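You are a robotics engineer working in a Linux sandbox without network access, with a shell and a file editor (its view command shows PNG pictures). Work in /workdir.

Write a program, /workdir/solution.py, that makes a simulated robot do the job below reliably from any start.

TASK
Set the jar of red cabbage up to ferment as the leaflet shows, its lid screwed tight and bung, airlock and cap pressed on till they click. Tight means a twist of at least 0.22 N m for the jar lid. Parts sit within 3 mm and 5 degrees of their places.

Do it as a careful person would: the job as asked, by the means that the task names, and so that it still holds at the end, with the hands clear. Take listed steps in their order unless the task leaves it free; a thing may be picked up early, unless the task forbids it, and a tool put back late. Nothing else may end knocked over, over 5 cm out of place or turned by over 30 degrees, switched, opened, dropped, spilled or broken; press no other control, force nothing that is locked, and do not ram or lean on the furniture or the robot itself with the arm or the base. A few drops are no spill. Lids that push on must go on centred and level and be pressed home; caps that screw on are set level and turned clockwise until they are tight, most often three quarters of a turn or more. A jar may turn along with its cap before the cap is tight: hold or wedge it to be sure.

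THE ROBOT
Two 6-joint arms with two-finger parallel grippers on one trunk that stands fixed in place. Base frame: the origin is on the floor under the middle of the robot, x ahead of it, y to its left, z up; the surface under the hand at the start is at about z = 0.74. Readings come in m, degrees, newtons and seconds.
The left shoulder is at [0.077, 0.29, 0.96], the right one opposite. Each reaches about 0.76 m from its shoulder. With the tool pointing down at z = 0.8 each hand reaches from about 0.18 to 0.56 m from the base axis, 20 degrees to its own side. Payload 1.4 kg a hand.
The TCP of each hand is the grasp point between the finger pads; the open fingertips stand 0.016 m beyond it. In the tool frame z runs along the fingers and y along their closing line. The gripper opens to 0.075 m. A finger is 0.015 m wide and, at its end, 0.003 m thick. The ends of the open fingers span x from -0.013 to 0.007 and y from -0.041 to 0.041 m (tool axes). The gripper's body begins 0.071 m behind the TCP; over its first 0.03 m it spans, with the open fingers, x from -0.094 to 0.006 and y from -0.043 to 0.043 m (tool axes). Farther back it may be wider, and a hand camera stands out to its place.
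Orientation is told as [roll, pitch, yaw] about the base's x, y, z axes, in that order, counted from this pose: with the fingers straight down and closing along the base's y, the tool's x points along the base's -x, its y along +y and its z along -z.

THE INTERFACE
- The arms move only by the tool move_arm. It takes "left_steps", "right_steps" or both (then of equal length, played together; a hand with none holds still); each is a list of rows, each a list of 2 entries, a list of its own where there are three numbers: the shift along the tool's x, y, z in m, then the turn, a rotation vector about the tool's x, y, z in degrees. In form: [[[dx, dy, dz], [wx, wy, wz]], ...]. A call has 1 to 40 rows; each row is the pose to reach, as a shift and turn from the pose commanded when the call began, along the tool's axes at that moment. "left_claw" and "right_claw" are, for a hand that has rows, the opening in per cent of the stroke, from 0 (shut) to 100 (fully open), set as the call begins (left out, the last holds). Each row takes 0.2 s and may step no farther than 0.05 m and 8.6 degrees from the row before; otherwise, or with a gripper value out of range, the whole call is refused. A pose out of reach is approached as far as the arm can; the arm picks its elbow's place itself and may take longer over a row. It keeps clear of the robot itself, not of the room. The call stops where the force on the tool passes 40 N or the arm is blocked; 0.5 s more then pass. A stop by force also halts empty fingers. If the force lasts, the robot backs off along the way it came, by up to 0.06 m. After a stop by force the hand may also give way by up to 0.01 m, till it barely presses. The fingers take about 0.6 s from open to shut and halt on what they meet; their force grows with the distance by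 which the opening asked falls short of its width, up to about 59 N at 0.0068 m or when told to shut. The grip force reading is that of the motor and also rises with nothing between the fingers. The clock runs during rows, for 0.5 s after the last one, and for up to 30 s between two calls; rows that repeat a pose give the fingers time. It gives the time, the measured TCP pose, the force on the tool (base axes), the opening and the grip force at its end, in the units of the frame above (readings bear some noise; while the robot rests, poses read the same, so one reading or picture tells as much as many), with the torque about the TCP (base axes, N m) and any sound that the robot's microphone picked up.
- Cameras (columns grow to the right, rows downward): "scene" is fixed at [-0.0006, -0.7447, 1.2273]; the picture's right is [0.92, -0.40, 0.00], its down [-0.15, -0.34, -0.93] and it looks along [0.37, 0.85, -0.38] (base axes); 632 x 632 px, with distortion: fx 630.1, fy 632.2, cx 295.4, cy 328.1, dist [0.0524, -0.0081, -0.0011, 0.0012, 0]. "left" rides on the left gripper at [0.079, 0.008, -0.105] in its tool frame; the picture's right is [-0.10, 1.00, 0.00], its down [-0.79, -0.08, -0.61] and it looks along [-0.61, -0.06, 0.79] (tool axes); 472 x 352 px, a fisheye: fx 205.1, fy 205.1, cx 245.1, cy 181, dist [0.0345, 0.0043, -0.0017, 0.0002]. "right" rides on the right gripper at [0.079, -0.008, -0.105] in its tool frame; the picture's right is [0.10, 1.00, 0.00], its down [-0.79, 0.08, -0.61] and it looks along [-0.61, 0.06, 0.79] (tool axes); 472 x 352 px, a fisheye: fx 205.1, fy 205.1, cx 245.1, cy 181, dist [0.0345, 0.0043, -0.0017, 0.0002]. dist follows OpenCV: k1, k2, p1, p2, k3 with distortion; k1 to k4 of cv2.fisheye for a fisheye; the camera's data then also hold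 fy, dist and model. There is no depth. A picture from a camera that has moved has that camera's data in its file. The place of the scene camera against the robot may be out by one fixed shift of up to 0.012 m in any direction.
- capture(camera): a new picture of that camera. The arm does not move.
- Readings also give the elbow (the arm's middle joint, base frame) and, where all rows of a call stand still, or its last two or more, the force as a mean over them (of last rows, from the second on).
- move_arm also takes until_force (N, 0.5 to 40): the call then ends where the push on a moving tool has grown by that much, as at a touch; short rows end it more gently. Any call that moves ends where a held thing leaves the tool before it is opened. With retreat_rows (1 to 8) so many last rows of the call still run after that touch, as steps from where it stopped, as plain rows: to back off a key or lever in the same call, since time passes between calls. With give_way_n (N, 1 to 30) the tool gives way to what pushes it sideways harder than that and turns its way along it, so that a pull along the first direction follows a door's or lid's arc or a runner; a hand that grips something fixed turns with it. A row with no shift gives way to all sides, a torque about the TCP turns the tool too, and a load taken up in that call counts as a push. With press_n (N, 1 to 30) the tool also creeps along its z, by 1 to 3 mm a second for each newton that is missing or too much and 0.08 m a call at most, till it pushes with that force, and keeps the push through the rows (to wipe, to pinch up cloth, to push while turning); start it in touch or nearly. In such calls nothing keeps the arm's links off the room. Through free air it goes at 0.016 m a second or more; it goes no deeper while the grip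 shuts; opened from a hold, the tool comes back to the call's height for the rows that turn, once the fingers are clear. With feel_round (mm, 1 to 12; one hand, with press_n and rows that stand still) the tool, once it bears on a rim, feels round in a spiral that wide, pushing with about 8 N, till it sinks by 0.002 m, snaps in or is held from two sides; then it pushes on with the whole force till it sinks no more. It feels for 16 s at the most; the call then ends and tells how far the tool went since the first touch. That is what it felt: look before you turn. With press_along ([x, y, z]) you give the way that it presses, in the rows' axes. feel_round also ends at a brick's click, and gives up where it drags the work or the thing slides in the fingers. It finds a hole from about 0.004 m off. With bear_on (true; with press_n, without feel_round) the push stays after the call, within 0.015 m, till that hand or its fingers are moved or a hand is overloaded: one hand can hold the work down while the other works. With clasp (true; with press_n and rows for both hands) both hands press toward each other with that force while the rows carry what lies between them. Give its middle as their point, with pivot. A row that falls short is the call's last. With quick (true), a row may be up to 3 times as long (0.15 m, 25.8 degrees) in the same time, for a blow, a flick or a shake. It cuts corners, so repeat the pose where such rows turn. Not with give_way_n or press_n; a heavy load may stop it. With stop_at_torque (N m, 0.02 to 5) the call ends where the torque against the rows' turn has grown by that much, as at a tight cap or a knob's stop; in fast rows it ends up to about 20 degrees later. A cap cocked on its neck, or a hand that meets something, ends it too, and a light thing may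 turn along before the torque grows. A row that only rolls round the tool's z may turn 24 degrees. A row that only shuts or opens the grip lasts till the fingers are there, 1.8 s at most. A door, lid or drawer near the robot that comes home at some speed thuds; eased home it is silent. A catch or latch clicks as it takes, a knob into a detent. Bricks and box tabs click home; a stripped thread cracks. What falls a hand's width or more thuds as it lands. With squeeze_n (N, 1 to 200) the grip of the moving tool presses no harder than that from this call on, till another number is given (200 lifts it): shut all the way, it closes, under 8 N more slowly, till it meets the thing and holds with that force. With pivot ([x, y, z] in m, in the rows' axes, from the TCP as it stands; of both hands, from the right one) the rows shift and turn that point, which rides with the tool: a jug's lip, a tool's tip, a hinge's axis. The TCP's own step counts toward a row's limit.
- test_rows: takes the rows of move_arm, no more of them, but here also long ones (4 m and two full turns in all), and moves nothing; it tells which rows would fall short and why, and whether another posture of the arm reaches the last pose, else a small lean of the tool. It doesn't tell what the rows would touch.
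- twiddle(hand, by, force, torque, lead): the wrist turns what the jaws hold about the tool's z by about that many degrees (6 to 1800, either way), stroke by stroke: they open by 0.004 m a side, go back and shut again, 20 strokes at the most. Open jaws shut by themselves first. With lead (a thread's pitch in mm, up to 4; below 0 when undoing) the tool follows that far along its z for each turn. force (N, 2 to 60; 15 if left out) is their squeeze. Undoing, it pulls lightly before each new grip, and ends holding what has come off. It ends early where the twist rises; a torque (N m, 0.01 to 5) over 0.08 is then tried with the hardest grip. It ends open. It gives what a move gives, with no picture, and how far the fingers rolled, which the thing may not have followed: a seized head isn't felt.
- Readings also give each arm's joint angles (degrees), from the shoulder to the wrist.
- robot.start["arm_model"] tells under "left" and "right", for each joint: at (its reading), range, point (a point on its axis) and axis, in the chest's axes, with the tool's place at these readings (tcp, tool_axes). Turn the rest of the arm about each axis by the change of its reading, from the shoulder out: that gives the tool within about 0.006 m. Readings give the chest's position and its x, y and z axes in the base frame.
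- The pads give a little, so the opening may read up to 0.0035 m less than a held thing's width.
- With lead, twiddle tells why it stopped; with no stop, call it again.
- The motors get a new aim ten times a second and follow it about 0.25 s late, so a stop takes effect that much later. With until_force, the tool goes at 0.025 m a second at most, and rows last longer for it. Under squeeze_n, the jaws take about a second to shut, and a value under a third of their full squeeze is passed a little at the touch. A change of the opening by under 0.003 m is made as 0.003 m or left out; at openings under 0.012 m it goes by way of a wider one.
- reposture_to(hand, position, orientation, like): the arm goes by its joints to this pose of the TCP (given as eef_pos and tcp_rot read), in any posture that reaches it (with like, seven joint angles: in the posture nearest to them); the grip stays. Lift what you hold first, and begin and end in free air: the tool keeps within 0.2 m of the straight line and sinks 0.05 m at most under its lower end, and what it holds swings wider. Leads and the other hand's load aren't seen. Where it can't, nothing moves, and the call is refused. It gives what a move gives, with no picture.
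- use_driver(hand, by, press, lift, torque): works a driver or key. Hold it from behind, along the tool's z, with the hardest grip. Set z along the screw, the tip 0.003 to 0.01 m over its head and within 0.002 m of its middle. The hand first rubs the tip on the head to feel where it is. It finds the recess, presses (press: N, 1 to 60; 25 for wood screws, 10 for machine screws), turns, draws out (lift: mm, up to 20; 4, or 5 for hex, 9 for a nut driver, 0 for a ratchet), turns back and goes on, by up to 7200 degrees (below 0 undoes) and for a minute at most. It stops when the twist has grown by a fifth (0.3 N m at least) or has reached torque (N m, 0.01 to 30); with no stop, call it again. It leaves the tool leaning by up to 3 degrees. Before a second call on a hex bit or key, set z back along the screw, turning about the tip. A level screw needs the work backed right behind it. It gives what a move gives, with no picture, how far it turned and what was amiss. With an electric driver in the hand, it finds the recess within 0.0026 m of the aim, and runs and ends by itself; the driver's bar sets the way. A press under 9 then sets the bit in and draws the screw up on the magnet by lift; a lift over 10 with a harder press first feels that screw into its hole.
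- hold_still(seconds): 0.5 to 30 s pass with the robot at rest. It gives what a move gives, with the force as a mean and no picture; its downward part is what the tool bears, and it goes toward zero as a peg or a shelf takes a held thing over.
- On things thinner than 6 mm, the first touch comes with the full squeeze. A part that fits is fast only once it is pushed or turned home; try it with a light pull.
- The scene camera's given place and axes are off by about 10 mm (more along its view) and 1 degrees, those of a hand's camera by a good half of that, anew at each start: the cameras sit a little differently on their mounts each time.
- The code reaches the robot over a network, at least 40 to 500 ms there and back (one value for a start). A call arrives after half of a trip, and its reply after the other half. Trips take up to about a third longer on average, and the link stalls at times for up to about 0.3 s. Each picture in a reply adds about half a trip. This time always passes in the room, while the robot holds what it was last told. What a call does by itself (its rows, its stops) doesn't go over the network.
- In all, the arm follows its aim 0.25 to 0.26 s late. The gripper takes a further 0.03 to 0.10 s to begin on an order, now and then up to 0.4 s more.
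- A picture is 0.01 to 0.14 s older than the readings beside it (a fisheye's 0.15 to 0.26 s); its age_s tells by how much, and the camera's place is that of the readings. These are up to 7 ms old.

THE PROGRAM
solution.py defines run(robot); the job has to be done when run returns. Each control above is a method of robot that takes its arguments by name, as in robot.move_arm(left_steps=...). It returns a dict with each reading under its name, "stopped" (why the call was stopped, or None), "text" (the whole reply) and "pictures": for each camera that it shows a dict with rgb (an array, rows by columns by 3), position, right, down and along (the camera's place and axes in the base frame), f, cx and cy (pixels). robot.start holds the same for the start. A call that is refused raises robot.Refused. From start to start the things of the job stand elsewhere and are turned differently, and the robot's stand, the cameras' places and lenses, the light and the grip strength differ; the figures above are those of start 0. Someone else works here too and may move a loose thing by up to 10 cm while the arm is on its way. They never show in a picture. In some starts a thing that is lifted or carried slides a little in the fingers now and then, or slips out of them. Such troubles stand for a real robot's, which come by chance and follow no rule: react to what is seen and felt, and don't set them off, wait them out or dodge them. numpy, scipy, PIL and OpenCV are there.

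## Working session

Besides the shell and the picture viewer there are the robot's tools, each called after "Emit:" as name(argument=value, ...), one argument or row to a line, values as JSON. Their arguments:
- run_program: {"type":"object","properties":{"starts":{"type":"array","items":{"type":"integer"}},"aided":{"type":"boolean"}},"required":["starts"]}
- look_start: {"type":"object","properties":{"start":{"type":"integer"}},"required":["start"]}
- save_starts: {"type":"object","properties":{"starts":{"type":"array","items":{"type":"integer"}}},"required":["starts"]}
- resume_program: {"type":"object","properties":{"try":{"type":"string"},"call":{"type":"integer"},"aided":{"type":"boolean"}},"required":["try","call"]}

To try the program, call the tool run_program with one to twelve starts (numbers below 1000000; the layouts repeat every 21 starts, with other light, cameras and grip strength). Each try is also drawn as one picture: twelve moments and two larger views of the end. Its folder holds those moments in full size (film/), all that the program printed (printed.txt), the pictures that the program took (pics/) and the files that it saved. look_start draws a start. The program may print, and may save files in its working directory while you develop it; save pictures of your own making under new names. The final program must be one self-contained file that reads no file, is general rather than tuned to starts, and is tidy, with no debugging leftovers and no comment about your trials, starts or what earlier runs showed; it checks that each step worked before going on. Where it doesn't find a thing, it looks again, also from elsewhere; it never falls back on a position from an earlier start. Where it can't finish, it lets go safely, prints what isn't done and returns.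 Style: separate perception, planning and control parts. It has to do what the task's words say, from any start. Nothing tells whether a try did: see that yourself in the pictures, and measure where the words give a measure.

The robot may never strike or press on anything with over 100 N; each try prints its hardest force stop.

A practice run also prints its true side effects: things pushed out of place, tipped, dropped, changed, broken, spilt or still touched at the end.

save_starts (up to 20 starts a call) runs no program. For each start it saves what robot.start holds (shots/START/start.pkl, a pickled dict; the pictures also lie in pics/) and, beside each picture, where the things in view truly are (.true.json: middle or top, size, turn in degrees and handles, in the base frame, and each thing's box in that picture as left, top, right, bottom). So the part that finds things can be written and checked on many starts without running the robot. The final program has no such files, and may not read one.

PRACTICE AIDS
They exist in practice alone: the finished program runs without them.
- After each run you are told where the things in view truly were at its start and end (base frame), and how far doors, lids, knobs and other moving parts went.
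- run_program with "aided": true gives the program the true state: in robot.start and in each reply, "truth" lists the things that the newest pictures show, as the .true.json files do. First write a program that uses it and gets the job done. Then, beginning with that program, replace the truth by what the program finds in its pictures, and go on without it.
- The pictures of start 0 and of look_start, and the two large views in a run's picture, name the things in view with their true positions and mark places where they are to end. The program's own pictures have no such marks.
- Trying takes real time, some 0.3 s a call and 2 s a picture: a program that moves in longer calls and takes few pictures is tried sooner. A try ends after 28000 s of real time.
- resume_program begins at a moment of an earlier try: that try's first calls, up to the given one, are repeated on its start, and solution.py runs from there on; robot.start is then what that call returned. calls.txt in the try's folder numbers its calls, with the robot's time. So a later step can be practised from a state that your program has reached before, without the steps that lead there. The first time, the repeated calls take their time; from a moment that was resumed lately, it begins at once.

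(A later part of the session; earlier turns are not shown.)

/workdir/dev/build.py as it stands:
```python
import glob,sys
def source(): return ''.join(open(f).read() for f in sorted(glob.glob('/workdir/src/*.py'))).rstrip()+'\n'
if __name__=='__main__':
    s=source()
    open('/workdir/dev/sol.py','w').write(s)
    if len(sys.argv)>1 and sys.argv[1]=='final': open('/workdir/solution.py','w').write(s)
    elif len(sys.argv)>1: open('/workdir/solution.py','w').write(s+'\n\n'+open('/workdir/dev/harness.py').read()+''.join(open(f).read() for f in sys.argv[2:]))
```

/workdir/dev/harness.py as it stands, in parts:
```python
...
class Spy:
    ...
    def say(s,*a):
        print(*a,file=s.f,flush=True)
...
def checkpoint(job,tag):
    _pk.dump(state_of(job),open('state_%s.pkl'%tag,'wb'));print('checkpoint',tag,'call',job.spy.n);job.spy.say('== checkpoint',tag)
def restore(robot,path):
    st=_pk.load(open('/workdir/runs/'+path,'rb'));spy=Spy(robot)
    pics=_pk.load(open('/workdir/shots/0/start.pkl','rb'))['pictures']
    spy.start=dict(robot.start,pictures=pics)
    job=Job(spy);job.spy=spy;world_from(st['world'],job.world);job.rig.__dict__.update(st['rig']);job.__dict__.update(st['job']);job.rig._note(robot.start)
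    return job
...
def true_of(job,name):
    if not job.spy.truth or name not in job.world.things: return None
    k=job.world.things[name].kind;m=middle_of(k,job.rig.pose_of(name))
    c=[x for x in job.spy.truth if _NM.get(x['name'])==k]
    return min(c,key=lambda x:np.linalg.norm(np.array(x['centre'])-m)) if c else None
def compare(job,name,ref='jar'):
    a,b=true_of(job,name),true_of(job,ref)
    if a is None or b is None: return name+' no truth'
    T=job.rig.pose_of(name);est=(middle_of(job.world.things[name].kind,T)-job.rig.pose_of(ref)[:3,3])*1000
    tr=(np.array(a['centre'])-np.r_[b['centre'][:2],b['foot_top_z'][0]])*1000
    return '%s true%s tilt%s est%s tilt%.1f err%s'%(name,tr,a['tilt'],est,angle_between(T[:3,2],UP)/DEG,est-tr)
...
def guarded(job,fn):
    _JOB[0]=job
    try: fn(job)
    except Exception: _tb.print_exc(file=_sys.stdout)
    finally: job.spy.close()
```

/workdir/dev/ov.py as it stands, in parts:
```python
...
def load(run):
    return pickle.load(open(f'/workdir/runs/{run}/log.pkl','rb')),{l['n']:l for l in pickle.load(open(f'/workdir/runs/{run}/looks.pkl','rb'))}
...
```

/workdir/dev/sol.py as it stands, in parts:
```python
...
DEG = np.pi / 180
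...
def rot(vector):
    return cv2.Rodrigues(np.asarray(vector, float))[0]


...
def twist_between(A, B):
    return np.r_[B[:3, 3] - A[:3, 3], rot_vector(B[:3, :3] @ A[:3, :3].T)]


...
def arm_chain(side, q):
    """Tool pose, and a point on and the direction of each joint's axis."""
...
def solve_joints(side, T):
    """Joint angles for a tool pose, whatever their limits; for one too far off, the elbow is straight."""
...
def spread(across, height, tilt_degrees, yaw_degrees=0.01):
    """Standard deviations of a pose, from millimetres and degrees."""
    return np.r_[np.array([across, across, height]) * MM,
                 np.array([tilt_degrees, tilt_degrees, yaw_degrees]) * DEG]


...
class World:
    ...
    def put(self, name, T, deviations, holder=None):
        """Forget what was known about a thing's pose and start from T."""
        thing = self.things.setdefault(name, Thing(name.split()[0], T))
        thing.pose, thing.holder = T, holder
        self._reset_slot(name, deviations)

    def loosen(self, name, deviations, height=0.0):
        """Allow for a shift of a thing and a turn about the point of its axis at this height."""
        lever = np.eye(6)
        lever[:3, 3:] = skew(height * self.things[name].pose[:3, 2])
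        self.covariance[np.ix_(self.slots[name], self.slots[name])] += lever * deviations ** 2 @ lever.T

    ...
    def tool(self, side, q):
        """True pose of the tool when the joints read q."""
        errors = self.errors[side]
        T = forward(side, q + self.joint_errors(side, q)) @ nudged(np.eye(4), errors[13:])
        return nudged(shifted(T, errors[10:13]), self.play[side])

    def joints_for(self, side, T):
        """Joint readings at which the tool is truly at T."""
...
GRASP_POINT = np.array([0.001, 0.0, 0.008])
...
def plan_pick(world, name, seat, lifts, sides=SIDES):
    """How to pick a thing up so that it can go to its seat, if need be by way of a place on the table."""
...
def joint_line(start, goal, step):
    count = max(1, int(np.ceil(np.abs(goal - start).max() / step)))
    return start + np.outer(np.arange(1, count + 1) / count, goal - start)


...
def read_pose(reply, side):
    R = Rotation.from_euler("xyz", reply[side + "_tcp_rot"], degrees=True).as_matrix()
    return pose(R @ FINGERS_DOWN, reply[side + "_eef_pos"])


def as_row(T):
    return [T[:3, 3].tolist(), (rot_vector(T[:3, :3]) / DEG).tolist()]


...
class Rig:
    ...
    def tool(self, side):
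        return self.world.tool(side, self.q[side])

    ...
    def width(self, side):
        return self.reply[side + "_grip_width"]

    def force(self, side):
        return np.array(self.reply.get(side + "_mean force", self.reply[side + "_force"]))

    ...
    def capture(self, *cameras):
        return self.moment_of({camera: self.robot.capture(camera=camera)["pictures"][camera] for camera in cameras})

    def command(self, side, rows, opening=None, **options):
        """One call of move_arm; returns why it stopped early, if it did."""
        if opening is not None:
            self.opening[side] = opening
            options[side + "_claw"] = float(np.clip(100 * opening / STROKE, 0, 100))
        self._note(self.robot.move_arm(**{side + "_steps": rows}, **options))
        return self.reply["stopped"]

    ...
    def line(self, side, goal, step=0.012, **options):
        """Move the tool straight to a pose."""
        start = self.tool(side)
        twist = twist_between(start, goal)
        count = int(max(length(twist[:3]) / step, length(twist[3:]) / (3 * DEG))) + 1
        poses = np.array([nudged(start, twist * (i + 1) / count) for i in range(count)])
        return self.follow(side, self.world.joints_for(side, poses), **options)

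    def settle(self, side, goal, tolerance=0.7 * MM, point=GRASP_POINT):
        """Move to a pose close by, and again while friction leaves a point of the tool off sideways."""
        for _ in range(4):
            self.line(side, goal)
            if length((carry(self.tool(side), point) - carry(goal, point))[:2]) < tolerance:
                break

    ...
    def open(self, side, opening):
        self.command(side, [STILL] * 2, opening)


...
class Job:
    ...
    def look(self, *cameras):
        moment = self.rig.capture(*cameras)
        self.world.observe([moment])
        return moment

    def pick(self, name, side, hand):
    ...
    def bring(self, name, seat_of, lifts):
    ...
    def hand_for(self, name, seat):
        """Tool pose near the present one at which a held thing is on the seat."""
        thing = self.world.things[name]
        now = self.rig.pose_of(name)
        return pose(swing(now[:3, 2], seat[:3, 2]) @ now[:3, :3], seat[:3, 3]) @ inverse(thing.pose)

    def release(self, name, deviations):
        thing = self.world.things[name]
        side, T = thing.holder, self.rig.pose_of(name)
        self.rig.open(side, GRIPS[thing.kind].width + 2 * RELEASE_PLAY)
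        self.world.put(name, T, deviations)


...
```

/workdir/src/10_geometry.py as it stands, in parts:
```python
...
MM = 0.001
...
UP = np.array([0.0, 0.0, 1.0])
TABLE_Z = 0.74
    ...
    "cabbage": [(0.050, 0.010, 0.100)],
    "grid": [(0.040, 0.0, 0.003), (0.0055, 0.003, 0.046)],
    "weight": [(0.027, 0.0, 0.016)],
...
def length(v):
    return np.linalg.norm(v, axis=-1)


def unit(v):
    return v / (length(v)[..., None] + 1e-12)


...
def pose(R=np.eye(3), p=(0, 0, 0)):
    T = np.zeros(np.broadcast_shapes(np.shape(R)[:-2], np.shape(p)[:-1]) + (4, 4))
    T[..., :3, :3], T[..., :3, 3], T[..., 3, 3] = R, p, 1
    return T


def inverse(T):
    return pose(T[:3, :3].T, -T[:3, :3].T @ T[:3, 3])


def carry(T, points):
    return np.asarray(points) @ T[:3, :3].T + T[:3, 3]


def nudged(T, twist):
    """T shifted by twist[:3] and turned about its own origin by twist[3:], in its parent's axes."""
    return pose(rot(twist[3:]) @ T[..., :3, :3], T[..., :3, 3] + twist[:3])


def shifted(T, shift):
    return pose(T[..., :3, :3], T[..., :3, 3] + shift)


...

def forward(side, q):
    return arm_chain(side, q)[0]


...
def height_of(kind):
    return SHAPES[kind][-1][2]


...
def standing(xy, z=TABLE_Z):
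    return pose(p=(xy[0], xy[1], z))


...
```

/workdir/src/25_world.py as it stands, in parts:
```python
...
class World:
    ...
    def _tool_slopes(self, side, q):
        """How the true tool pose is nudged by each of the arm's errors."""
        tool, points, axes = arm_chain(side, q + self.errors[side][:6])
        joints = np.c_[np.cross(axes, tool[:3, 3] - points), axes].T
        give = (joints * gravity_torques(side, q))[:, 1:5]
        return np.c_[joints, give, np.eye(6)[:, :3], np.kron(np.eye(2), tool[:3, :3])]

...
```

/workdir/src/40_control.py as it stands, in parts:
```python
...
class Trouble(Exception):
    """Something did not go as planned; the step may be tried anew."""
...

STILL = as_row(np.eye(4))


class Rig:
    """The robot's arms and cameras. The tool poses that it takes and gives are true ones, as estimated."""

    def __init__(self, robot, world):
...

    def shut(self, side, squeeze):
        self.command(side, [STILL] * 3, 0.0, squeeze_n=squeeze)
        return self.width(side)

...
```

```bash
cd /workdir && sed -i 's/"grid": \[(0.040, 0.0, 0.003), (0.0055, 0.003, 0.046)\]/"grid": [(0.040, 0.0, 0.004), (0.0055, 0.004, 0.043), (0.003, 0.043, 0.046)]/' src/10_geometry.py && cat > dev/e5.py <<'EOF'
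def push(job,side,name,n,step=0.0015,limit=30):
    rig=job.rig
    for k in range(n):
        T=rig.tool(side);row=[(-T[2,:3]*step).tolist(),[0,0,0]]
        st=rig.command(side,[row]*3);rig.capture(side)
        job.spy.say('>>',k,compare(job,name),rig.force(side),rig.reply[side+'_ft_torque'],'w%.1f'%(rig.width(side)*1000),st,[l for l in rig.reply['text'].split('\n') if not l.startswith(('left','right','chest','t:'))])
        if rig.force(side)[2]>limit or st or 'click' in rig.reply['text']: break
def steps(job):
    rig,w=job.rig,job.world;side='left'
    on=lambda n,h:(lambda:standing(carry(w.things[n].pose,UP*height_of(w.things[n].kind)),TABLE_Z+h))
    w.put('lid',standing(w.things['lid'].pose[:3,3],TABLE_Z+.1385),spread(3,0.3,0.3));w.loosen('jar',spread(3,0,0))
    for n in('grid','weight 1','weight 2'): w.things.pop(n)
    rig.line(side,shifted(rig.tool(side),UP*.05));job.look(side);print(compare(job,'lid'))
    name='bung';lifts=(0,.04)
    p=plan_pick(w,name,on('lid',.159)(),lifts);job.pick(name,p.side,p.hand);side=p.side
    job.bring(name,on('lid',.159),lifts)
    rig.line(side,job.hand_for(name,on('lid',.178)()));job.look(side)
    rig.settle(side,job.hand_for(name,on('lid',.175)()))
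    checkpoint(job,'bungabove')
    push(job,side,name,25)
    checkpoint(job,'bungin')
def run(robot): guarded(restore(robot,'009_start0/state_turned.pkl'),steps)
EOF
python3 dev/build.py dev dev/e5.py
```

```text
(no output)
```

Emit:
resume_program(
  try="009_start0",
  call=263,
  aided=true,
)

```text
start 0: the program ran to its end; ended at 441 s after 67 calls; force stops 0; side effects: pj bung is still touched; picture: runs/011_start0/film.png
truly, at the start (base frame, m): pickling jar middle [0.513, 0.074, 0.815], turned 56.0 degrees; pressing grid middle [0.319, 0.179, 0.763], turned -15.0 degrees; pickle weight middle [0.341, 0.293, 0.748], turned 13.0 degrees; pickle weight middle [0.535, 0.238, 0.748], turned 48.0 degrees; airlock float middle [0.246, 0.07, 0.758], turned -41.0 degrees; jar lid middle [0.524, 0.382, 0.756], turned 165.0 degrees; rubber bung middle [0.426, -0.287, 0.755], turned -81.0 degrees; airlock middle [0.37, 0.044, 0.757], turned -75.0 degrees; airlock cap middle [0.349, -0.17, 0.748], turned -6.0 degrees; airlock stand middle [0.475, -0.08, 0.752], turned -90.0 degrees
truly, at the end (base frame, m): pickling jar middle [0.515, 0.074, 0.817], turned -7.0 degrees; pressing grid middle [0.516, 0.074, 0.865], turned -78.0 degrees; pickle weight middle [0.515, 0.074, 0.854], turned -81.0 degrees; pickle weight middle [0.516, 0.074, 0.87], turned -34.0 degrees; airlock float middle [0.246, 0.07, 0.758], turned -41.0 degrees; jar lid middle [0.518, 0.076, 0.897], turned 64.0 degrees; rubber bung middle [0.519, 0.077, 0.915], turned -38.0 degrees; airlock middle [0.37, 0.044, 0.757], turned -75.0 degrees; airlock cap middle [0.349, -0.17, 0.748], turned -6.0 degrees; airlock stand middle [0.475, -0.08, 0.752], turned -90.0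 degrees; leaflet middle [0.746, 0.03, 0.873], turned -82.0 degrees
lid true[  0.   0. 155.] tilt0 est[ -0.8  -1.9 154.6] tilt0.4 err[-0.8 -1.9 -0.4]
checkpoint bungabove call 17
checkpoint bungin call 67
```

```bash
cd /workdir && cut -c1-250 runs/011_start0/trace.txt | grep -e '>>' -e held -e seen -e "^#.*capture" | grep -v -A0 "xxxx" | awk '/capture/{c=$1;next}{print c,$0}'
```

```text
#2    seen lid:0.96 bung:0.89 airlock:0.94 cap:1.00
#5    seen jar:0.29/0.47 lid:0.75 bung:0.99 cap:0.72
#7    seen jar:0.15/0.32 lid:0.53 bung:1.00 cap:0.60
#11    seen jar:0.26/0.45 lid:0.70 bung:0.48 cap:0.66
#11    held bung true[ -86. -359.   55.] tilt1 est[ -88.  -361.8   54.6] tilt0.6 err[-2.  -2.8 -0.4] inhand [ 0.1 -0.   8.4] sd [0.6 0.2 0.9]
#13    seen lid:0.95 bung:0.44
#13    held bung true[  1.   5. 215.] tilt1 est[  2.6   5.3 215.5] tilt0.6 err[1.6 0.3 0.5] inhand [-0.2  0.   8.9] sd [0.5 0.2 0.9]
#15    seen lid:0.79 bung:0.47
#15    held bung true[ -2.  -1. 188.] tilt1 est[ -1.3  -0.6 188.5] tilt1.3 err[0.7 0.4 0.5] inhand [-0.2 -0.   8.8] sd [0.5 0.2 0.8]
#19 >> 0 bung true[  1.   2. 189.] tilt1 est[  1.9   1.2 189.2] tilt0.3 err[ 0.9 -0.8  0.2] [-1.1 -0.6  0.4] [0.0, 0.0, 0.03] w26.6 None []
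#21 >> 1 bung true[  1.   1. 187.] tilt1 est[  1.7   0.8 187.3] tilt0.2 err[ 0.7 -0.2  0.3] [1.6 1.  0.3] [-0.03, 0.04, 0.0] w26.6 None []
#23 >> 2 bung true[  1.   2. 186.] tilt1 est[  2.    1.2 186.3] tilt0.3 err[ 1.  -0.8  0.3] [0.3 0.4 0.4] [0.02, 0.0, -0.03] w26.6 None []
#25 >> 3 bung true[  1.   1. 184.] tilt1 est[  1.5   0.7 184.4] tilt0.2 err[ 0.5 -0.3  0.4] [-0.2  0.1  0.1] [0.01, 0.02, 0.03] w26.6 None []
#27 >> 4 bung true[  1.   1. 184.] tilt1 est[  1.9   1.3 183.9] tilt0.3 err[ 0.9  0.3 -0.1] [-0.3 -0.4  3.9] [-0.03, 0.04, -0.01] w26.6 None []
#29 >> 5 bung true[  1.   1. 184.] tilt1 est[  1.8   1.2 183.3] tilt0.3 err[ 0.8  0.2 -0.7] [-0.8 -0.4  4.8] [-0.01, 0.03, -0.02] w26.6 None []
#31 >> 6 bung true[  1.   1. 183.] tilt1 est[  1.7   1.1 182.8] tilt0.3 err[ 0.7  0.1 -0.2] [-0.8 -0.6  5.5] [-0.04, 0.03, -0.01] w26.6 None []
#33 >> 7 bung true[  1.   1. 183.] tilt1 est[  1.7   0.8 182.1] tilt0.3 err[ 0.7 -0.2 -0.9] [-1.4 -0.9  7.1] [-0.06, 0.04, -0.01] w26.6 None []
#35 >> 8 bung true[  1.   1. 183.] tilt1 est[  1.5   0.9 181.5] tilt0.3 err[ 0.5 -0.1 -1.5] [-2.9 -1.9  4.5] [-0.03, 0.03, -0.02] w26.6 None []
#37 >> 9 bung true[  0.   1. 182.] tilt1 est[  1.3   1.1 180.6] tilt0.3 err[ 1.3  0.1 -1.4] [-3.2 -2.9  8.5] [-0.04, 0.05, 0.01] w26.6 None []
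#39 >> 10 bung true[  0.   0. 182.] tilt1 est[  1.4   0.7 179.9] tilt0.3 err[ 1.4  0.7 -2.1] [-4.  -3.1  8. ] [-0.06, 0.06, -0.04] w26.6 None []
#41 >> 11 bung true[  0.   0. 174.] tilt1 est[  1.5   0.2 173.7] tilt0.1 err[ 1.5  0.2 -0.3] [-0.6 -0.3  2. ] [-0.03, 0.03, 0.0] w26.6 None []
#43 >> 12 bung true[  0.   0. 173.] tilt1 est[  1.2   0.6 172.9] tilt0.1 err[ 1.2  0.6 -0.1] [-0.4 -1.   6.3] [-0.09, 0.14, 0.02] w26.6 None []
#45 >> 13 bung true[  0.   0. 173.] tilt1 est[  1.    0.8 172.5] tilt0.1 err[ 1.   0.8 -0.5] [-1.4 -1.1  7.7] [-0.05, 0.13, 0.01] w26.6 None []
#47 >> 14 bung true[  0.   0. 173.] tilt1 est[  1.2   0.4 171.8] tilt0.2 err[ 1.2  0.4 -1.2] [-2.8 -2.3  8.3] [-0.12, 0.12, -0.07] w26.6 None []
#49 >> 15 bung true[  0.   1. 173.] tilt1 est[  1.    0.9 171.4] tilt0.2 err[ 1.  -0.1 -1.6] [-3.6 -2.5  9.6] [-0.06, 0.2, 0.01] w26.6 None []
#51 >> 16 bung true[  0.   1. 173.] tilt1 est[  1.1   0.9 171. ] tilt0.2 err[ 1.1 -0.1 -2. ] [-6.6 -5.4  8.7] [-0.09, 0.16, 0.01] w26.6 None []
#53 >> 17 bung true[  0.   1. 173.] tilt1 est[  0.9   1.  170.8] tilt0.4 err[ 0.9 -0.  -2.2] [-4.9 -3.9 11.2] [-0.12, 0.15, -0.02] w26.6 None []
#55 >> 18 bung true[  0.   1. 173.] tilt1 est[  1.4   0.7 170.6] tilt0.5 err[ 1.4 -0.3 -2.4] [-5.2 -4.1 12.3] [-0.12, 0.21, 0.0] w26.6 None []
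#57 >> 19 bung true[  0.   1. 173.] tilt1 est[  1.4   1.3 170.3] tilt0.5 err[ 1.4  0.3 -2.7] [-5.5 -4.6 13.4] [-0.14, 0.18, -0.03] w26.6 None []
#59 >> 20 bung true[  1.   0. 173.] tilt1 est[  1.9   2.  169.7] tilt0.8 err[ 0.9  2.  -3.3] [-6.3 -5.2 14.2] [-0.15, 0.2, 0.01] w26.6 None []
#61 >> 21 bung true[  1.   1. 174.] tilt1 est[  2.6   3.1 169.7] tilt1.1 err[ 1.6  2.1 -4.3] [-6.5 -5.5 14.6] [-0.12, 0.21, 0.04] w26.6 None []
#63 >> 22 bung true[  1.   2. 174.] tilt1 est[  3.3   3.7 170. ] tilt1.3 err[ 2.3  1.7 -4. ] [-6.7 -5.6 14.9] [-0.14, 0.25, 0.01] w26.6 None []
#65 >> 23 bung true[  3.   2. 176.] tilt2 est[  5.9   6.2 170.4] tilt2.2 err[ 2.9  4.2 -5.6] [-6.  -5.2 15.3] [-0.11, 0.21, 0.0] w26.6 None []
#67 >> 24 bung true[  4.   3. 176.] tilt3 est[  8.4   8.  170.6] tilt3.0 err[ 4.4  5.  -5.4] [-7.  -5.7 14.7] [-0.12, 0.14, -0.01] w26.6 None []
```

```bash
cd /workdir && cat > dev/stiff2.py <<'EOF'
import sys,pickle
sys.path.insert(0,'/workdir/dev')
from sol import *
np.set_printoptions(precision=2,suppress=True,linewidth=190)
def jac(side,q):
    T,P,A=arm_chain(side,q);return np.c_[np.cross(A,T[:3,3]-P),A].T
L=pickle.load(open('runs/011_start0/log.pkl','rb'));side='right'
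cmd=read_pose(L[17][2],side)
for i,(n,kw,r) in enumerate(L):
    if i<18: continue
    if n!='move_arm':
        if set(r)-{'pictures','truth','text','t'}: print(i,set(r))
        continue
    row=kw[side+'_steps'][-1];cmd=cmd@pose(rot(np.array(row[1])*DEG),row[0])
    rd=read_pose(r,side);q=solve_joints(side,rd);dq=(solve_joints(side,cmd)-q)/DEG
    tau=-jac(side,q).T@np.r_[r[side+'_mean force'],r[side+'_ft_torque']]
    print(i,twist_between(rd,cmd)[:3]*1000,dq,tau,q/DEG if i==18 else '')
print(L[40][2]['text']);print(L[41][2]['text'][:300])
EOF
python3 dev/stiff2.py | grep -v "^[0-9]* {"
```

```text
18 [-0.04 -0.27 -1.39] [-0.02 -0.05  0.4  -0.35  0.01  0.01] [-0.16  0.22 -0.09 -0.19 -0.06 -0.01] [40.27 39.56 64.82 29.47  0.11 -3.94]
20 [ 0.21  0.37 -1.19] [-0.01  0.02  0.3  -0.43  0.1   0.02] [ 0.18  0.13  0.46  0.37  0.05 -0.01] 
22 [-0.03 -0.2  -1.48] [-0.02  0.06  0.18 -0.14  0.02  0.01] [-0.02  0.26  0.28  0.17 -0.    0.04] 
24 [ 0.12  0.14 -0.97] [-0.03 -0.04  0.35 -0.42  0.11  0.03] [-0.16  0.08  0.03 -0.01 -0.07  0.  ] 
26 [-0.02 -0.03 -2.26] [-0.03  0.01  0.51 -0.52  0.12  0.02] [0.07 2.12 1.36 0.4  0.01 0.01] 
28 [ 0.43  0.1  -3.06] [-0.06  0.14  0.47 -0.62  0.14  0.04] [-0.11  2.64  1.66  0.47 -0.04  0.04] 
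30 [ 0.49  0.24 -4.15] [-0.05  0.19  0.64 -0.83  0.14  0.03] [-0.04  3.06  1.92  0.54 -0.01  0.01] 
32 [ 0.34  0.87 -4.74] [ 0.02  0.37  0.41 -0.69  0.1  -0.02] [-0.13  3.94  2.41  0.63 -0.04  0.01] 
34 [ 0.79  0.81 -5.64] [-0.04  0.37  0.67 -1.06  0.15 -0.04] [-0.23  2.48  1.02 -0.08 -0.07  0.03] 
36 [ 0.94  0.74 -6.23] [-0.05  0.4   0.75 -1.17  0.17 -0.03] [ 0.07  4.68  2.37  0.28 -0.01 -0.  ] 
38 [ 1.    1.28 -7.02] [-0.03  0.53  0.72 -1.27  0.22  0.02] [-0.12  4.4   2.03  0.07 -0.03  0.04] 
40 [ 0.75  2.01 -2.32] [ 0.06  0.27  0.25 -0.83  0.13 -0.02] [-0.1   1.07  0.6   0.11 -0.03  0.01] 
42 [ 1.01  1.86 -2.81] [ 0.04  0.4   0.1  -0.71  0.08 -0.09] [ 0.27  3.39  2.13  0.55  0.04 -0.01] 
44 [ 1.27  1.79 -3.9 ] [ 0.03  0.56  0.02 -0.68  0.07 -0.02] [-0.07  4.15  2.49  0.6  -0.07  0.04] 
46 [ 0.93  2.03 -5.19] [ 0.08  0.56  0.31 -0.97  0.04 -0.05] [0.02 4.47 2.33 0.3  0.02 0.05] 
48 [ 1.38  1.77 -6.19] [ 0.02  0.63  0.41 -1.15  0.08 -0.01] [-0.25  5.15  2.65  0.32 -0.16  0.08] 
50 [ 1.54  1.8  -7.18] [ 0.01  0.7   0.53 -1.33  0.08 -0.  ] [-0.12  4.6   1.41 -0.62 -0.09  0.03] 
52 [ 1.8   1.94 -8.27] [ 0.03  0.98  0.19 -1.07 -0.02 -0.03] [-0.11  6.03  2.88  0.19 -0.06  0.04] 
54 [ 1.15  2.37 -9.66] [ 0.1   1.05  0.33 -1.18  0.01 -0.01] [-0.13  6.58  3.17  0.22 -0.1   0.05] 
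56 [  1.4    1.9  -10.66] [ 0.05  1.14  0.36 -1.2  -0.02 -0.06] [-0.04  7.22  3.49  0.28 -0.04  0.05] 
58 [  1.05   1.53 -11.85] [ 0.02  1.21  0.39 -1.1   0.09  0.02] [-0.09  7.61  3.56  0.19 -0.08  0.02] 
60 [  0.49   0.66 -13.45] [ 0.01  1.26  0.5  -0.95  0.02  0.  ] [-0.07  7.85  3.68  0.22 -0.11  0.02] 
62 [ -0.27   0.18 -15.14] [ 0.02  1.33  0.6  -0.82  0.04 -0.03] [-0.07  8.02  3.73  0.2  -0.1   0.05] 
64 [ -2.24  -2.   -17.24] [-0.04  1.37  0.47  0.16  0.12  0.01] [ 0.02  8.38  4.18  0.53 -0.07  0.05] 
66 [ -4.52  -3.4  -19.23] [ 0.04  1.32  0.59  0.81 -0.01 -0.03] [-0.15  8.07  3.76  0.32 -0.08  0.03] 
t: 420.4
left_eef_pos: [0.2244, 0.4954, 1.0605]
left_tcp_rot: [0.0, -14.9, 50.0]
left_force: [0.0, 0.2, 0.2]
left_mean force: [0.22, 0.09, -0.11]
left_ft_torque: [0.03, 0.0, 0.03]
left_grip_width: 0.0641
left_grasp_force: 0.0
left_joint angles: [-49.9, -5.0, 0.0, 89.9, 80.1, 90.0, 0.0]
left_elbow: [0.058, 0.2982, 1.2228]
right_eef_pos: [0.5027, 0.0788, 0.9471]
right_tcp_rot: [4.0, -45.7, 34.6]
right_force: [-0.6, 0.6, 0.7]
right_mean force: [-0.62, -0.3, 1.99]
right_ft_torque: [-0.03, 0.03, 0.0]
right_grip_width: 0.0266
right_grasp_force: 27.1
right_joint angles: [40.3, 39.9, 0.0, 67.7, 26.7, 90.0, 3.9]
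right_elbow: [0.2041, -0.178, 1.163]
right joints allow a turn about the tool's z of: [110.0, -120.0]
chest position: [-0.0001, 0.0, 0.9599]
chest axes: [[1.0, 0.0, 0.0], [0.0, 1.0, 0.0], [0.0, 0.0, 1.0]]
taken
```

```bash
cd /workdir && cat > dev/e6.py <<'EOF'
def jac(side,q):
    T,P,A=arm_chain(side,q);return np.c_[np.cross(A,T[:3,3]-P),A].T
def steps(job):
    rig,w=job.rig,job.world;side='right';name='bung'
    C=np.array([.2,.2,.4,3,3,6])*DEG
    cmd=rig.read[side];T0=rig.tool(side);off=np.zeros(3)
    for F in list(range(4,41,4))+[30,20,10,0]:
        Td=shifted(T0,off);q=w.joints_for(side,Td);J=jac(side,q)
        f=-F*UP;tau=J.T@np.r_[f,np.cross(Td[:3,:3]@GRASP_POINT,f)]
        new=forward(side,q+C*tau);row=as_row(inverse(cmd)@new);cmd=new
        st=rig.command(side,[as_row(nudged(np.eye(4),np.r_[row[0],np.array(row[1])*DEG]*.5))]+[row]*3);m=rig.capture(side)
        tm=-jac(side,rig.q[side]).T@np.r_[rig.force(side),rig.reply[side+'_ft_torque']]
        b,j=true_of(job,'bung'),true_of(job,'jar')
        job.spy.say('>>',F,rig.force(side),rig.reply[side+'_ft_torque'],'dq',(solve_joints(side,cmd)-rig.q[side])/DEG,'q-q0',(rig.q[side]-q)/DEG,'tau',tm,b['centre'],b['tilt'],j['tilt'],st,[l for l in rig.reply['text'].split('\n') if not l.startswith(('left','right','chest','t:'))])
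        if st: break
def run(robot): guarded(restore(robot,'011_start0/state_bungin.pkl'),steps)
EOF
python3 dev/build.py dev dev/e6.py
```

```text
(no output)
```

Emit:
resume_program(
  try="011_start0",
  call=304,
  aided=true,
)

```text
start 0: the program ran to its end; ended at 435 s after 16 calls; force stops 1, the hardest at 42 N; side effects: pj lid is still touched; pj bung is still touched; picture: runs/012_start0/film.png
truly, at the start (base frame, m): pickling jar middle [0.513, 0.074, 0.815], turned 56.0 degrees; pressing grid middle [0.319, 0.179, 0.763], turned -15.0 degrees; pickle weight middle [0.341, 0.293, 0.748], turned 13.0 degrees; pickle weight middle [0.535, 0.238, 0.748], turned 48.0 degrees; airlock float middle [0.246, 0.07, 0.758], turned -41.0 degrees; jar lid middle [0.524, 0.382, 0.756], turned 165.0 degrees; rubber bung middle [0.426, -0.287, 0.755], turned -81.0 degrees; airlock middle [0.37, 0.044, 0.757], turned -75.0 degrees; airlock cap middle [0.349, -0.17, 0.748], turned -6.0 degrees; airlock stand middle [0.475, -0.08, 0.752], turned -90.0 degrees
truly, at the end (base frame, m): pickling jar middle [0.513, 0.072, 0.816], turned -7.0 degrees; pressing grid middle [0.512, 0.071, 0.864], turned -79.0 degrees; pickle weight middle [0.511, 0.071, 0.853], turned -82.0 degrees; pickle weight middle [0.512, 0.071, 0.869], turned -35.0 degrees; airlock float middle [0.246, 0.07, 0.758], turned -41.0 degrees; jar lid middle [0.513, 0.073, 0.895], turned 63.0 degrees; rubber bung middle [0.514, 0.073, 0.913], turned -38.0 degrees; airlock middle [0.37, 0.044, 0.757], turned -75.0 degrees; airlock cap middle [0.349, -0.17, 0.748], turned -6.0 degrees; airlock stand middle [0.475, -0.08, 0.752], turned -90.0 degrees; leaflet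 middle [0.746, 0.03, 0.873], turned -82.0 degrees
```

```bash
cd /workdir && cut -c1-280 runs/012_start0/trace.txt | grep -e '>>'
```

```text
>> 4 [-1.  -1.6  5.7] [0.04, 0.33, 0.03] dq [ 0.1 -0.2 -0.1  2.5 -0.2 -0.1] q-q0 [-0.1  0.7  0.7 -0.8  0.2  0.2] tau [ 0.3  3.   1.6  0.2 -0.1  0.1] [0.511, 0.071, 0.912] 1 0 None ['heard: snap']
>> 8 [-1.7 -1.3 13.3] [0.0, 0.25, -0.06] dq [ 0.1  0.3 -0.1  4.9 -0.4  0.2] q-q0 [-0.1  0.6  1.3 -1.3  0.3 -0.1] tau [-0.   7.3  4.6  1.3 -0.1  0.2] [0.512, 0.071, 0.912] 0 0 None []
>> 12 [-3.  -2.6 18.1] [0.01, 0.16, -0.03] dq [ 0.1  0.7  0.3  6.9 -0.6  0.2] q-q0 [-0.1  0.7  1.6 -1.6  0.5 -0.1] tau [ 0.  10.   6.1  1.6 -0.1  0.1] [0.512, 0.071, 0.912] 0 0 None []
>> 16 [-4.5 -3.9 22.6] [0.1, 0.14, -0.06] dq [ 0.1  0.9  0.9  8.  -0.7  0.2] q-q0 [-0.1  0.9  1.6 -0.9  0.6 -0. ] tau [ 0.1 12.5  7.4  1.9 -0.2  0.2] [0.512, 0.071, 0.912] 0 0 None []
>> 20 [-3.2 -2.8 24.3] [0.02, 0.19, 0.04] dq [ 0.2  1.1  0.8 10.3 -0.8  0.3] q-q0 [-0.2  1.2  2.3 -1.5  0.7 -0. ] tau [ 0.  13.3  8.3  2.3 -0.2  0.1] [0.512, 0.071, 0.912] 0 0 None []
>> 24 [-3.9 -3.  29.6] [0.08, 0.16, -0.02] dq [ 0.2  1.5  0.9 12.7 -0.8  0.3] q-q0 [-0.2  1.2  3.  -2.1  0.7 -0. ] tau [-0.2 16.3 10.2  2.9 -0.3  0.2] [0.512, 0.071, 0.912] 0 0 None []
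>> 28 [-4.2 -3.1 34.8] [0.06, 0.17, 0.04] dq [ 0.1  1.9  1.3 14.6 -0.8  0.4] q-q0 [-0.1  1.2  3.2 -2.2  0.6 -0. ] tau [-0.2 19.2 12.1  3.6 -0.3  0.2] [0.512, 0.071, 0.912] 0 0 None []
>> 32 [-7.5 -5.9 12.8] [0.1, -0.03, -0.01] dq [ 0.1  3.4  2.4 18.  -0.8  0.6] q-q0 [-0.1  0.2  2.7 -3.8  0.7 -0.2] tau [-0.2  7.2  3.1  0.1 -0.2  0.1] [0.514, 0.073, 0.913] 1 1 stopped in row 3 (right hand): the force on the tool passed its limit at 42 N (the readings are from af
```

```bash
cd /workdir && grep -m1 snap runs/012_start0/trace.txt | cut -c1-250; python3 - <<'EOF'
s=open('/workdir/src/10_geometry.py').read()
s=s.replace('''def forward(side, q):''','''def jacobian(side, q):
    """How the tool is shifted and turned by each joint."""
    tool, points, axes = arm_chain(side, q)
    return np.c_[np.cross(axes, tool[:3, 3] - points), axes].T


def forward(side, q):''')
open('/workdir/src/10_geometry.py','w').write(s)
s=open('/workdir/src/25_world.py').read()
s=s.replace('''        tool, points, axes = arm_chain(side, q + self.errors[side][:6])
        joints = np.c_[np.cross(axes, tool[:3, 3] - points), axes].T
''','''        tool, joints = forward(side, q + self.errors[side][:6]), jacobian(side, q + self.errors[side][:6])
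''')
open('/workdir/src/25_world.py','w').write(s)
s=open('/workdir/src/40_control.py').read()
s=s.replace('''STILL = as_row(np.eye(4))
''','''STILL = as_row(np.eye(4))

# How far each joint gives under a torque (rad per N m): in its motor, which is read, and beyond it.
MOTOR_GIVE = np.array([0.1, 0.1, 0.1, 4.0, 4.0, 5.0]) * DEG
LINK_GIVE = np.array([0.04, 0.05, 0.18, 0.4, 0.8, 0.5]) * DEG
''')
s=s.replace('''    def shut(self''','''    def heard(self):
        return str(self.reply.get("heard") or "")

    def lead_to(self, side, commanded, goal_q, **options):
        """Take the commanded pose, which a load keeps apart from the read one, to that of other joints."""
        path = forward(side, joint_line(solve_joints(side, commanded), goal_q, 3 * DEG))
        rows = [as_row(T) for T in inverse(commanded) @ path]
        return path[-1], self.command(side, rows + rows[-1:] * 2, **options)

    def press(self, side, point, most, travel):
        """Push a point of the tool straight down, ever harder, till something snaps home.

        The soft wrist is led ahead by what it will give, so that the push has no sideways part.
        Ends unloaded; returns whether a snap was heard and how far the point sank.
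        """
        start, commanded, idle = self.tool(side), self.read[side], self.force(side)
        sunk, force, aside, snapped = 0.0, 0.0, np.zeros(3), False
        while not snapped and force < most + 6 and sunk < travel:
            q = self.world.joints_for(side, shifted(start, aside - sunk * UP))
            torques = jacobian(side, q).T @ np.r_[-UP, np.cross(start[:3, :3] @ point, -UP)]
            give = torques @ ((MOTOR_GIVE + LINK_GIVE) * torques)
            force += min(2.5, (2 * MM if force < 3 else 5 * MM) / give)
            commanded, stopped = self.lead_to(side, commanded, q + (MOTOR_GIVE + LINK_GIVE) * torques * force)
            if stopped:
                raise Trouble("the push was stopped: " + str(stopped))
            snapped, felt = bool(self.heard()), self.force(side) - idle
            bent = LINK_GIVE * torques * np.clip(felt[2], 0, force)
            depth = (carry(start, point) - carry(self.world.tool(side, self.q[side] - bent), point))[2]
            force, sunk = max(force - (depth - sunk) / give, 0), depth
            excess = max(length(felt[:2]) - 2 - 0.05 * force, 0)
            aside[:2] = np.clip(aside[:2] + 0.4 * MM * excess * unit(felt[:2]), -4 * MM, 4 * MM)
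            if felt[2] > most:
                break
        self.lead_to(side, commanded, self.world.joints_for(side, shifted(start, aside - sunk * UP)))
        return snapped, sunk

    def shut(self''')
open('/workdir/src/40_control.py','w').write(s)
EOF
cat > dev/e7.py <<'EOF'
def steps(job):
    rig,w=job.rig,job.world;side='right'
    on=lambda n,h:(lambda:standing(carry(w.things[n].pose,UP*height_of(w.things[n].kind)),TABLE_Z+h))
    job.release('bung',spread(1,1,1));w.put('bung',on('lid',.157)(),spread(.5,.5,.5))
    rig.line(side,shifted(rig.tool(side),UP*.04));job.look(side);print(compare(job,'bung'))
    name='airlock';lifts=(0,.04)
    p=plan_pick(w,name,on('bung',.165)(),lifts);job.pick(name,p.side,p.hand);side=p.side
    job.bring(name,on('bung',.165),lifts)
    rig.line(side,job.hand_for(name,on('bung',.195)()));job.look(side)
    rig.settle(side,job.hand_for(name,on('bung',.191)()));rig.capture('scene')
    checkpoint(job,'airabove');print(compare(job,name))
    rig.line(side,job.hand_for(name,on('bung',.182)()));job.look(side);print(compare(job,name))
    print(rig.press(side,w.things[name].pose[:3,3],30,.025));job.look(side);print(compare(job,name))
    checkpoint(job,'airin')
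def run(robot): guarded(restore(robot,'011_start0/state_bungin.pkl'),steps)
EOF
python3 dev/build.py dev dev/e7.py
```

```text
#1 t422 move r n4 d[15.4 -1.2  2.7]  -> p[501.6  79.  943.6] F[-1.  -1.6  5.7] M[0.04, 0.33, 0.03] w26.6 g25  {'heard': 'snap'}
```

Emit:
resume_program(
  try="012_start0",
  call=305,
  aided=true,
)

```text
start 0: the program ran to its end; ended at 505 s after 56 calls; force stops 0; side effects: pj airlock is still touched; picture: runs/013_start0/film.png
truly, at the start (base frame, m): pickling jar middle [0.513, 0.074, 0.815], turned 56.0 degrees; pressing grid middle [0.319, 0.179, 0.763], turned -15.0 degrees; pickle weight middle [0.341, 0.293, 0.748], turned 13.0 degrees; pickle weight middle [0.535, 0.238, 0.748], turned 48.0 degrees; airlock float middle [0.246, 0.07, 0.758], turned -41.0 degrees; jar lid middle [0.524, 0.382, 0.756], turned 165.0 degrees; rubber bung middle [0.426, -0.287, 0.755], turned -81.0 degrees; airlock middle [0.37, 0.044, 0.757], turned -75.0 degrees; airlock cap middle [0.349, -0.17, 0.748], turned -6.0 degrees; airlock stand middle [0.475, -0.08, 0.752], turned -90.0 degrees
truly, at the end (base frame, m): pickling jar middle [0.512, 0.071, 0.815], turned -7.0 degrees; pressing grid middle [0.512, 0.069, 0.863], turned -79.0 degrees; pickle weight middle [0.511, 0.07, 0.852], turned -82.0 degrees; pickle weight middle [0.511, 0.069, 0.868], turned -35.0 degrees; airlock float middle [0.246, 0.07, 0.758], turned -41.0 degrees; jar lid middle [0.513, 0.071, 0.895], turned 63.0 degrees; rubber bung middle [0.513, 0.071, 0.913], turned -38.0 degrees; airlock middle [0.513, 0.07, 0.946], turned 144.0 degrees; airlock cap middle [0.349, -0.17, 0.748], turned -6.0 degrees; airlock stand middle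 [0.475, -0.08, 0.752], turned -90.0 degrees; leaflet middle [0.746, 0.03, 0.873], turned -82.0 degrees
bung true[  0.   0. 172.] tilt0 est[  0.6  -0.1 171.5] tilt0.1 err[ 0.6 -0.1 -0.5]
checkpoint airabove call 19
airlock true[  1.  -1. 232.] tilt1 est[  0.8   1.  230.8] tilt0.1 err[-0.2  2.  -1.2]
airlock true[  1.  -1. 224.] tilt1 est[  2.7   0.2 224.5] tilt0.2 err[1.7 1.2 0.5]
(True, np.float64(0.014054972791340048))
airlock true[  1.  -1. 206.] tilt1 est[  1.3   1.1 205.1] tilt0.5 err[ 0.3  2.1 -0.9]
checkpoint airin call 56
```

```bash
cd /workdir && cut -c1-200 runs/013_start0/trace.txt
```

```text
#1 t424 move r n2 d[0. 0. 0.] {'right_claw': 45.33} -> p[503.   78.1 943.8] F[-0.3 -0.9  5.7] M[0.02, 0.1, 0.01] w33.7 g0  
#2 t425 move r n6 d[-28.2   1.7 -28.3]  -> p[499.3  75.8 973.8] F[-1.9 -1.6 -0.7] M[0.0, 0.02, -0.05] w33.7 g0  
#3 capture right
   seen lid:0.75 bung:0.51
#4 t433 move r n31 d[ 342.3 -282.6 -461.8]  -> p[ 225.3 -498.1 1062. ] F[ 0.9 -1.   0.8] M[-0.04, -0.04, -0.01] w33.7 g0  
#5 t440 move l n28 d[ 319.7 -417.5  168.2] {'left_claw': 69.33} -> p[373.   22.7 816.6] F[-0.1  0.5  0.4] M[0.01, 0.01, 0.03] w52.0 g0  
#6 capture left
   seen jar:0.32 airlock:0.72 float:0.93
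#7 t442 move l n5 d[-0.5 -0.7 34. ]  -> p[370.5  25.1 783.1] F[ 0.3 -0.2  0.3] M[-0.02, -0.02, 0.02] w52.0 g0  
#8 capture left
   seen jar:0.36 airlock:0.60 float:0.79
#9 t443 move l n4 d[-2.2  0.5 17. ]  -> p[371.9  24.5 765.5] F[-0.1  0.  -0.1] M[0.0, 0.01, 0.01] w52.0 g0  
#10 t446 move l n3 d[0. 0. 0.] {'squeeze_n': 25, 'left_claw': 0.0} -> p[372.3  24.2 765.4] F[ 0.8 -0.8  1.1] M[0.06, 0.04, 0.01] w33.1 g22  
#11 t448 move l n7 d[  4.2   0.7 -51.6]  -> p[372.3  24.9 815.7] F[ 0.5 -0.5 -1. ] M[0.02, 0.03, 0.03] w33.1 g22  
#12 capture left
   seen jar:0.32 airlock:0.53 float:0.92
   held airlock true[-141.  -26.   67.] tilt90 est[-141.9  -25.4   67.3] tilt88.5 err[-0.9  0.6  0.3] inhand [2.4 0.  7.3] sd [0.4 0.3 1.2]
#13 t454 move l n23 d[  19.2  142.1 -189.3]  -> p[ 503.3   71.3 1006.9] F[ 1.  -0.3 -0.1] M[0.03, -0.02, -0.02] w33.1 g22  
#14 capture left
   seen lid:0.26 bung:0.47 airlock:0.15
   held airlock true[ -2.  -3. 243.] tilt2 est[  0.1  -2.1 242.8] tilt0.7 err[ 2.1  0.9 -0.2] inhand [2.5 0.  7.2] sd [0.4 0.2 1.2]
#15 t455 move l n3 d[ 8.2  3.3 -0.3]  -> p[ 503.5   74.8 1001. ] F[-0.3 -0.3  0.2] M[0.02, 0.01, 0.0] w33.1 g22  
#16 capture left
   seen lid:0.22 bung:0.38
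   held airlock true[ -1.   0. 238.] tilt1 est[  0.4   0.8 237.1] tilt0.3 err[ 1.4  0.8 -0.9] inhand [2.5 0.  7.2] sd [0.4 0.2 1.2]
#17 t457 move l n3 d[6.5 0.8 1. ]  -> p[504.2  74.7 993.5] F[0.3 0.2 0.1] M[0.03, 0.0, -0.02] w33.1 g22  
#18 t458 move l n3 d[-1.4 -0.1  1.5]  -> p[505.6  73.8 995.1] F[-1.2  0.2 -0.3] M[0.02, 0.01, -0.02] w33.1 g22  
#19 capture scene
== checkpoint airabove
#20 t460 move l n3 d[9.1 0.6 0.8]  -> p[505.5  73.5 987.6] F[-1.3  0.8  1.8] M[0.08, 0.07, -0.01] w33.1 g22  
#21 capture left
   seen lid:0.34 bung:0.43
   held airlock true[  1.  -1. 224.] tilt1 est[  2.7   0.2 224.5] tilt0.2 err[1.7 1.2 0.5] inhand [2.5 0.  7.2] sd [0.4 0.2 1.2]
#22 t462 move l n3 d[ 2.   0.1 -0.4]  -> p[505.8  73.1 987.2] F[-2.   1.   2.4] M[0.04, 0.1, 0.0] w33.1 g22  
#23 t463 move l n3 d[ 2.   0.1 -0.3]  -> p[505.7  73.  987.2] F[-1.4  0.9  2. ] M[0.04, 0.07, 0.02] w33.1 g22  
#24 t464 move l n3 d[ 2.   0.1 -0.3]  -> p[506.   72.9 987.2] F[-0.3 -0.3  1. ] M[0.0, 0.02, 0.01] w33.1 g22  
#25 t465 move l n3 d[ 2.   0.1 -0.3]  -> p[505.7  74.  983.5] F[ 1.1 -0.8  0.6] M[-0.04, -0.08, 0.0] w33.1 g21  
#26 t467 move l n3 d[1.9 0.1 1.1]  -> p[506.   73.7 981. ] F[ 0.5 -0.3  1. ] M[-0.04, -0.07, 0.0] w33.1 g22  
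#27 t468 move l n3 d[1.9 0.1 0.4]  -> p[505.9  73.6 977.1] F[ 0.6 -0.2  0.5] M[-0.04, -0.07, -0.03] w33.1 g22  
#28 t469 move l n3 d[1.9 0.2 0.8]  -> p[506.1  73.4 973.3] F[ 0.9 -0.2  0.3] M[-0.03, -0.03, 0.01] w33.1 g22  
#29 t470 move l n3 d[2.6 0.2 0.8]  -> p[505.7  73.2 970.1] F[-2.3  1.1  1.9] M[0.03, 0.05, -0.01] w33.1 g22  
#30 t472 move l n3 d[3.2 0.2 0.3]  -> p[506.3  72.5 969.8] F[-4.2  1.8  2.9] M[0.03, 0.1, 0.03] w33.1 g22  
#31 t473 move l n3 d[ 2.   0.  -0.8]  -> p[506.5  73.1 969.7] F[-3.9  2.   2.2] M[0.03, 0.03, -0.01] w33.1 g22  
#32 t474 move l n3 d[ 2.   0.1 -0.7]  -> p[506.3  73.1 969.6] F[-2.8  1.1  1.9] M[-0.07, -0.06, -0.01] w33.1 g22  
#33 t476 move l n3 d[ 2.   0.1 -0.2]  -> p[506.1  72.8 969.4] F[-3.7  2.   2.7] M[0.03, 0.02, 0.0] w33.1 g22  
#34 t477 move l n3 d[ 2.   0.1 -0.9]  -> p[506.3  73.4 969.5] F[-1.   0.4  1.2] M[-0.03, -0.09, 0.01] w33.1 g22  
#35 t478 move l n3 d[ 2.   0.1 -0.1]  -> p[505.7  73.6 968.8] F[-1.4  0.5  3.3] M[0.03, 0.0, 0.03] w33.1 g22  
#36 t480 move l n3 d[ 2.   0.1 -0.7]  -> p[506.   73.6 969.1] F[-1.7  0.3  2.4] M[-0.08, -0.06, 0.0] w33.1 g21  
#37 t481 move l n3 d[ 2.   0.1 -0.1]  -> p[505.2  73.4 968.8] F[ 0.5 -0.6  3.1] M[-0.07, -0.12, 0.03] w33.1 g22  
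#38 t482 move l n3 d[ 2.   0.1 -0.5]  -> p[505.7  74.  968.8] F[-0.3 -0.   2.3] M[-0.08, -0.11, -0.01] w33.1 g21  
#39 t483 move l n3 d[ 2.   0.1 -0.1]  -> p[505.7  74.4 968. ] F[-1.3 -0.1  4.3] M[0.01, 0.02, -0.02] w33.1 g21  
#40 t485 move l n3 d[ 5.   0.2 -1.5]  -> p[505.2  74.  968. ] F[ 1.  -1.1  3.5] M[-0.08, -0.08, 0.03] w33.1 g22  
#41 t486 move l n3 d[ 4.9  0.2 -0.3]  -> p[505.1  74.3 967. ] F[-1.6  0.7  6.4] M[-0.04, -0.05, -0.02] w33.1 g21  
#42 t487 move l n3 d[ 5.1  0.1 -1.9]  -> p[504.3  74.2 967.2] F[ 1.4 -1.1  5. ] M[-0.09, -0.1, 0.0] w32.9 g21  
#43 t489 move l n3 d[4.8 0.2 0. ]  -> p[505.2  74.3 966.2] F[-3.1  1.4  8.1] M[-0.03, -0.02, -0.01] w32.9 g21  
#44 t490 move l n3 d[ 5.1  0.1 -2.1]  -> p[504.4  74.2 966. ] F[ 0.5 -0.5  7.1] M[-0.08, -0.05, 0.0] w32.9 g22  
#45 t491 move l n3 d[ 4.9  0.2 -0.3]  -> p[504.3  74.8 965. ] F[-0.1 -0.5  8.5] M[-0.04, -0.07, 0.0] w32.9 g21  
#46 t492 move l n3 d[ 5.   0.2 -1.2]  -> p[504.   74.9 964.1] F[ 0.6 -0.5  9. ] M[-0.06, -0.14, 0.05] w32.9 g21  
#47 t494 move l n3 d[ 5.   0.2 -0.8]  -> p[503.5  74.9 963.6] F[ 0.6 -0.7  9.4] M[-0.11, -0.15, -0.01] w32.9 g21  
#48 t495 move l n3 d[ 5.   0.2 -0.9]  -> p[503.4  74.7 963.5] F[ 0.4 -0.3 10.4] M[-0.07, -0.1, 0.01] w32.9 g22  
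#49 t496 move l n3 d[ 5.1  0.2 -1.4]  -> p[502.9  74.8 963.1] F[ 0.7 -0.7 11.4] M[-0.08, -0.12, -0.03] w32.9 g22  
#50 t498 move l n3 d[ 5.1  0.2 -1.3]  -> p[502.4  75.1 962.7] F[ 1.3 -1.  11.9] M[-0.13, -0.14, 0.02] w32.9 g21  
#51 t499 move l n3 d[ 4.9  0.2 -0.8]  -> p[501.8  74.9 962. ] F[ 1.1 -0.8 12.8] M[-0.13, -0.17, 0.03] w32.9 g21  
#52 t500 move l n3 d[ 5.   0.2 -0.9]  -> p[502.2  75.2 961.5] F[-0.1  0.  14.4] M[-0.05, -0.09, 0.01] w32.9 g21  
#53 t502 move l n3 d[ 5.2  0.2 -1.6]  -> p[501.4  75.3 959.6] F[-0.2 -0.2 14.4] M[-0.08, -0.11, -0.01] w32.9 g21  
#54 t503 move l n3 d[4.7 0.3 0.2]  -> p[500.8  75.2 957.8] F[-1.6  1.  16. ] M[-0.13, -0.07, -0.05] w32.9 g21  {'heard': 'snap'}
#55 t505 move l n8 d[-99.8  -5.2  -0.7]  -> p[505.7  74.3 969. ] F[-3.   1.3 -0.7] M[-0.02, -0.04, 0.01] w32.9 g21  
#56 capture left
   seen lid:0.56 bung:0.33
   held airlock true[  1.  -1. 206.] tilt1 est[  1.3   1.1 205.1] tilt0.5 err[ 0.3  2.1 -0.9] inhand [2.5 0.  7.2] sd [0.4 0.2 1.2]
== checkpoint airin
```

```bash
cd /workdir && python3 dev/ov.py 013_start0 2 90,0,390,260 3 6 8 12 14 21 56
```

```text
(no output)
```

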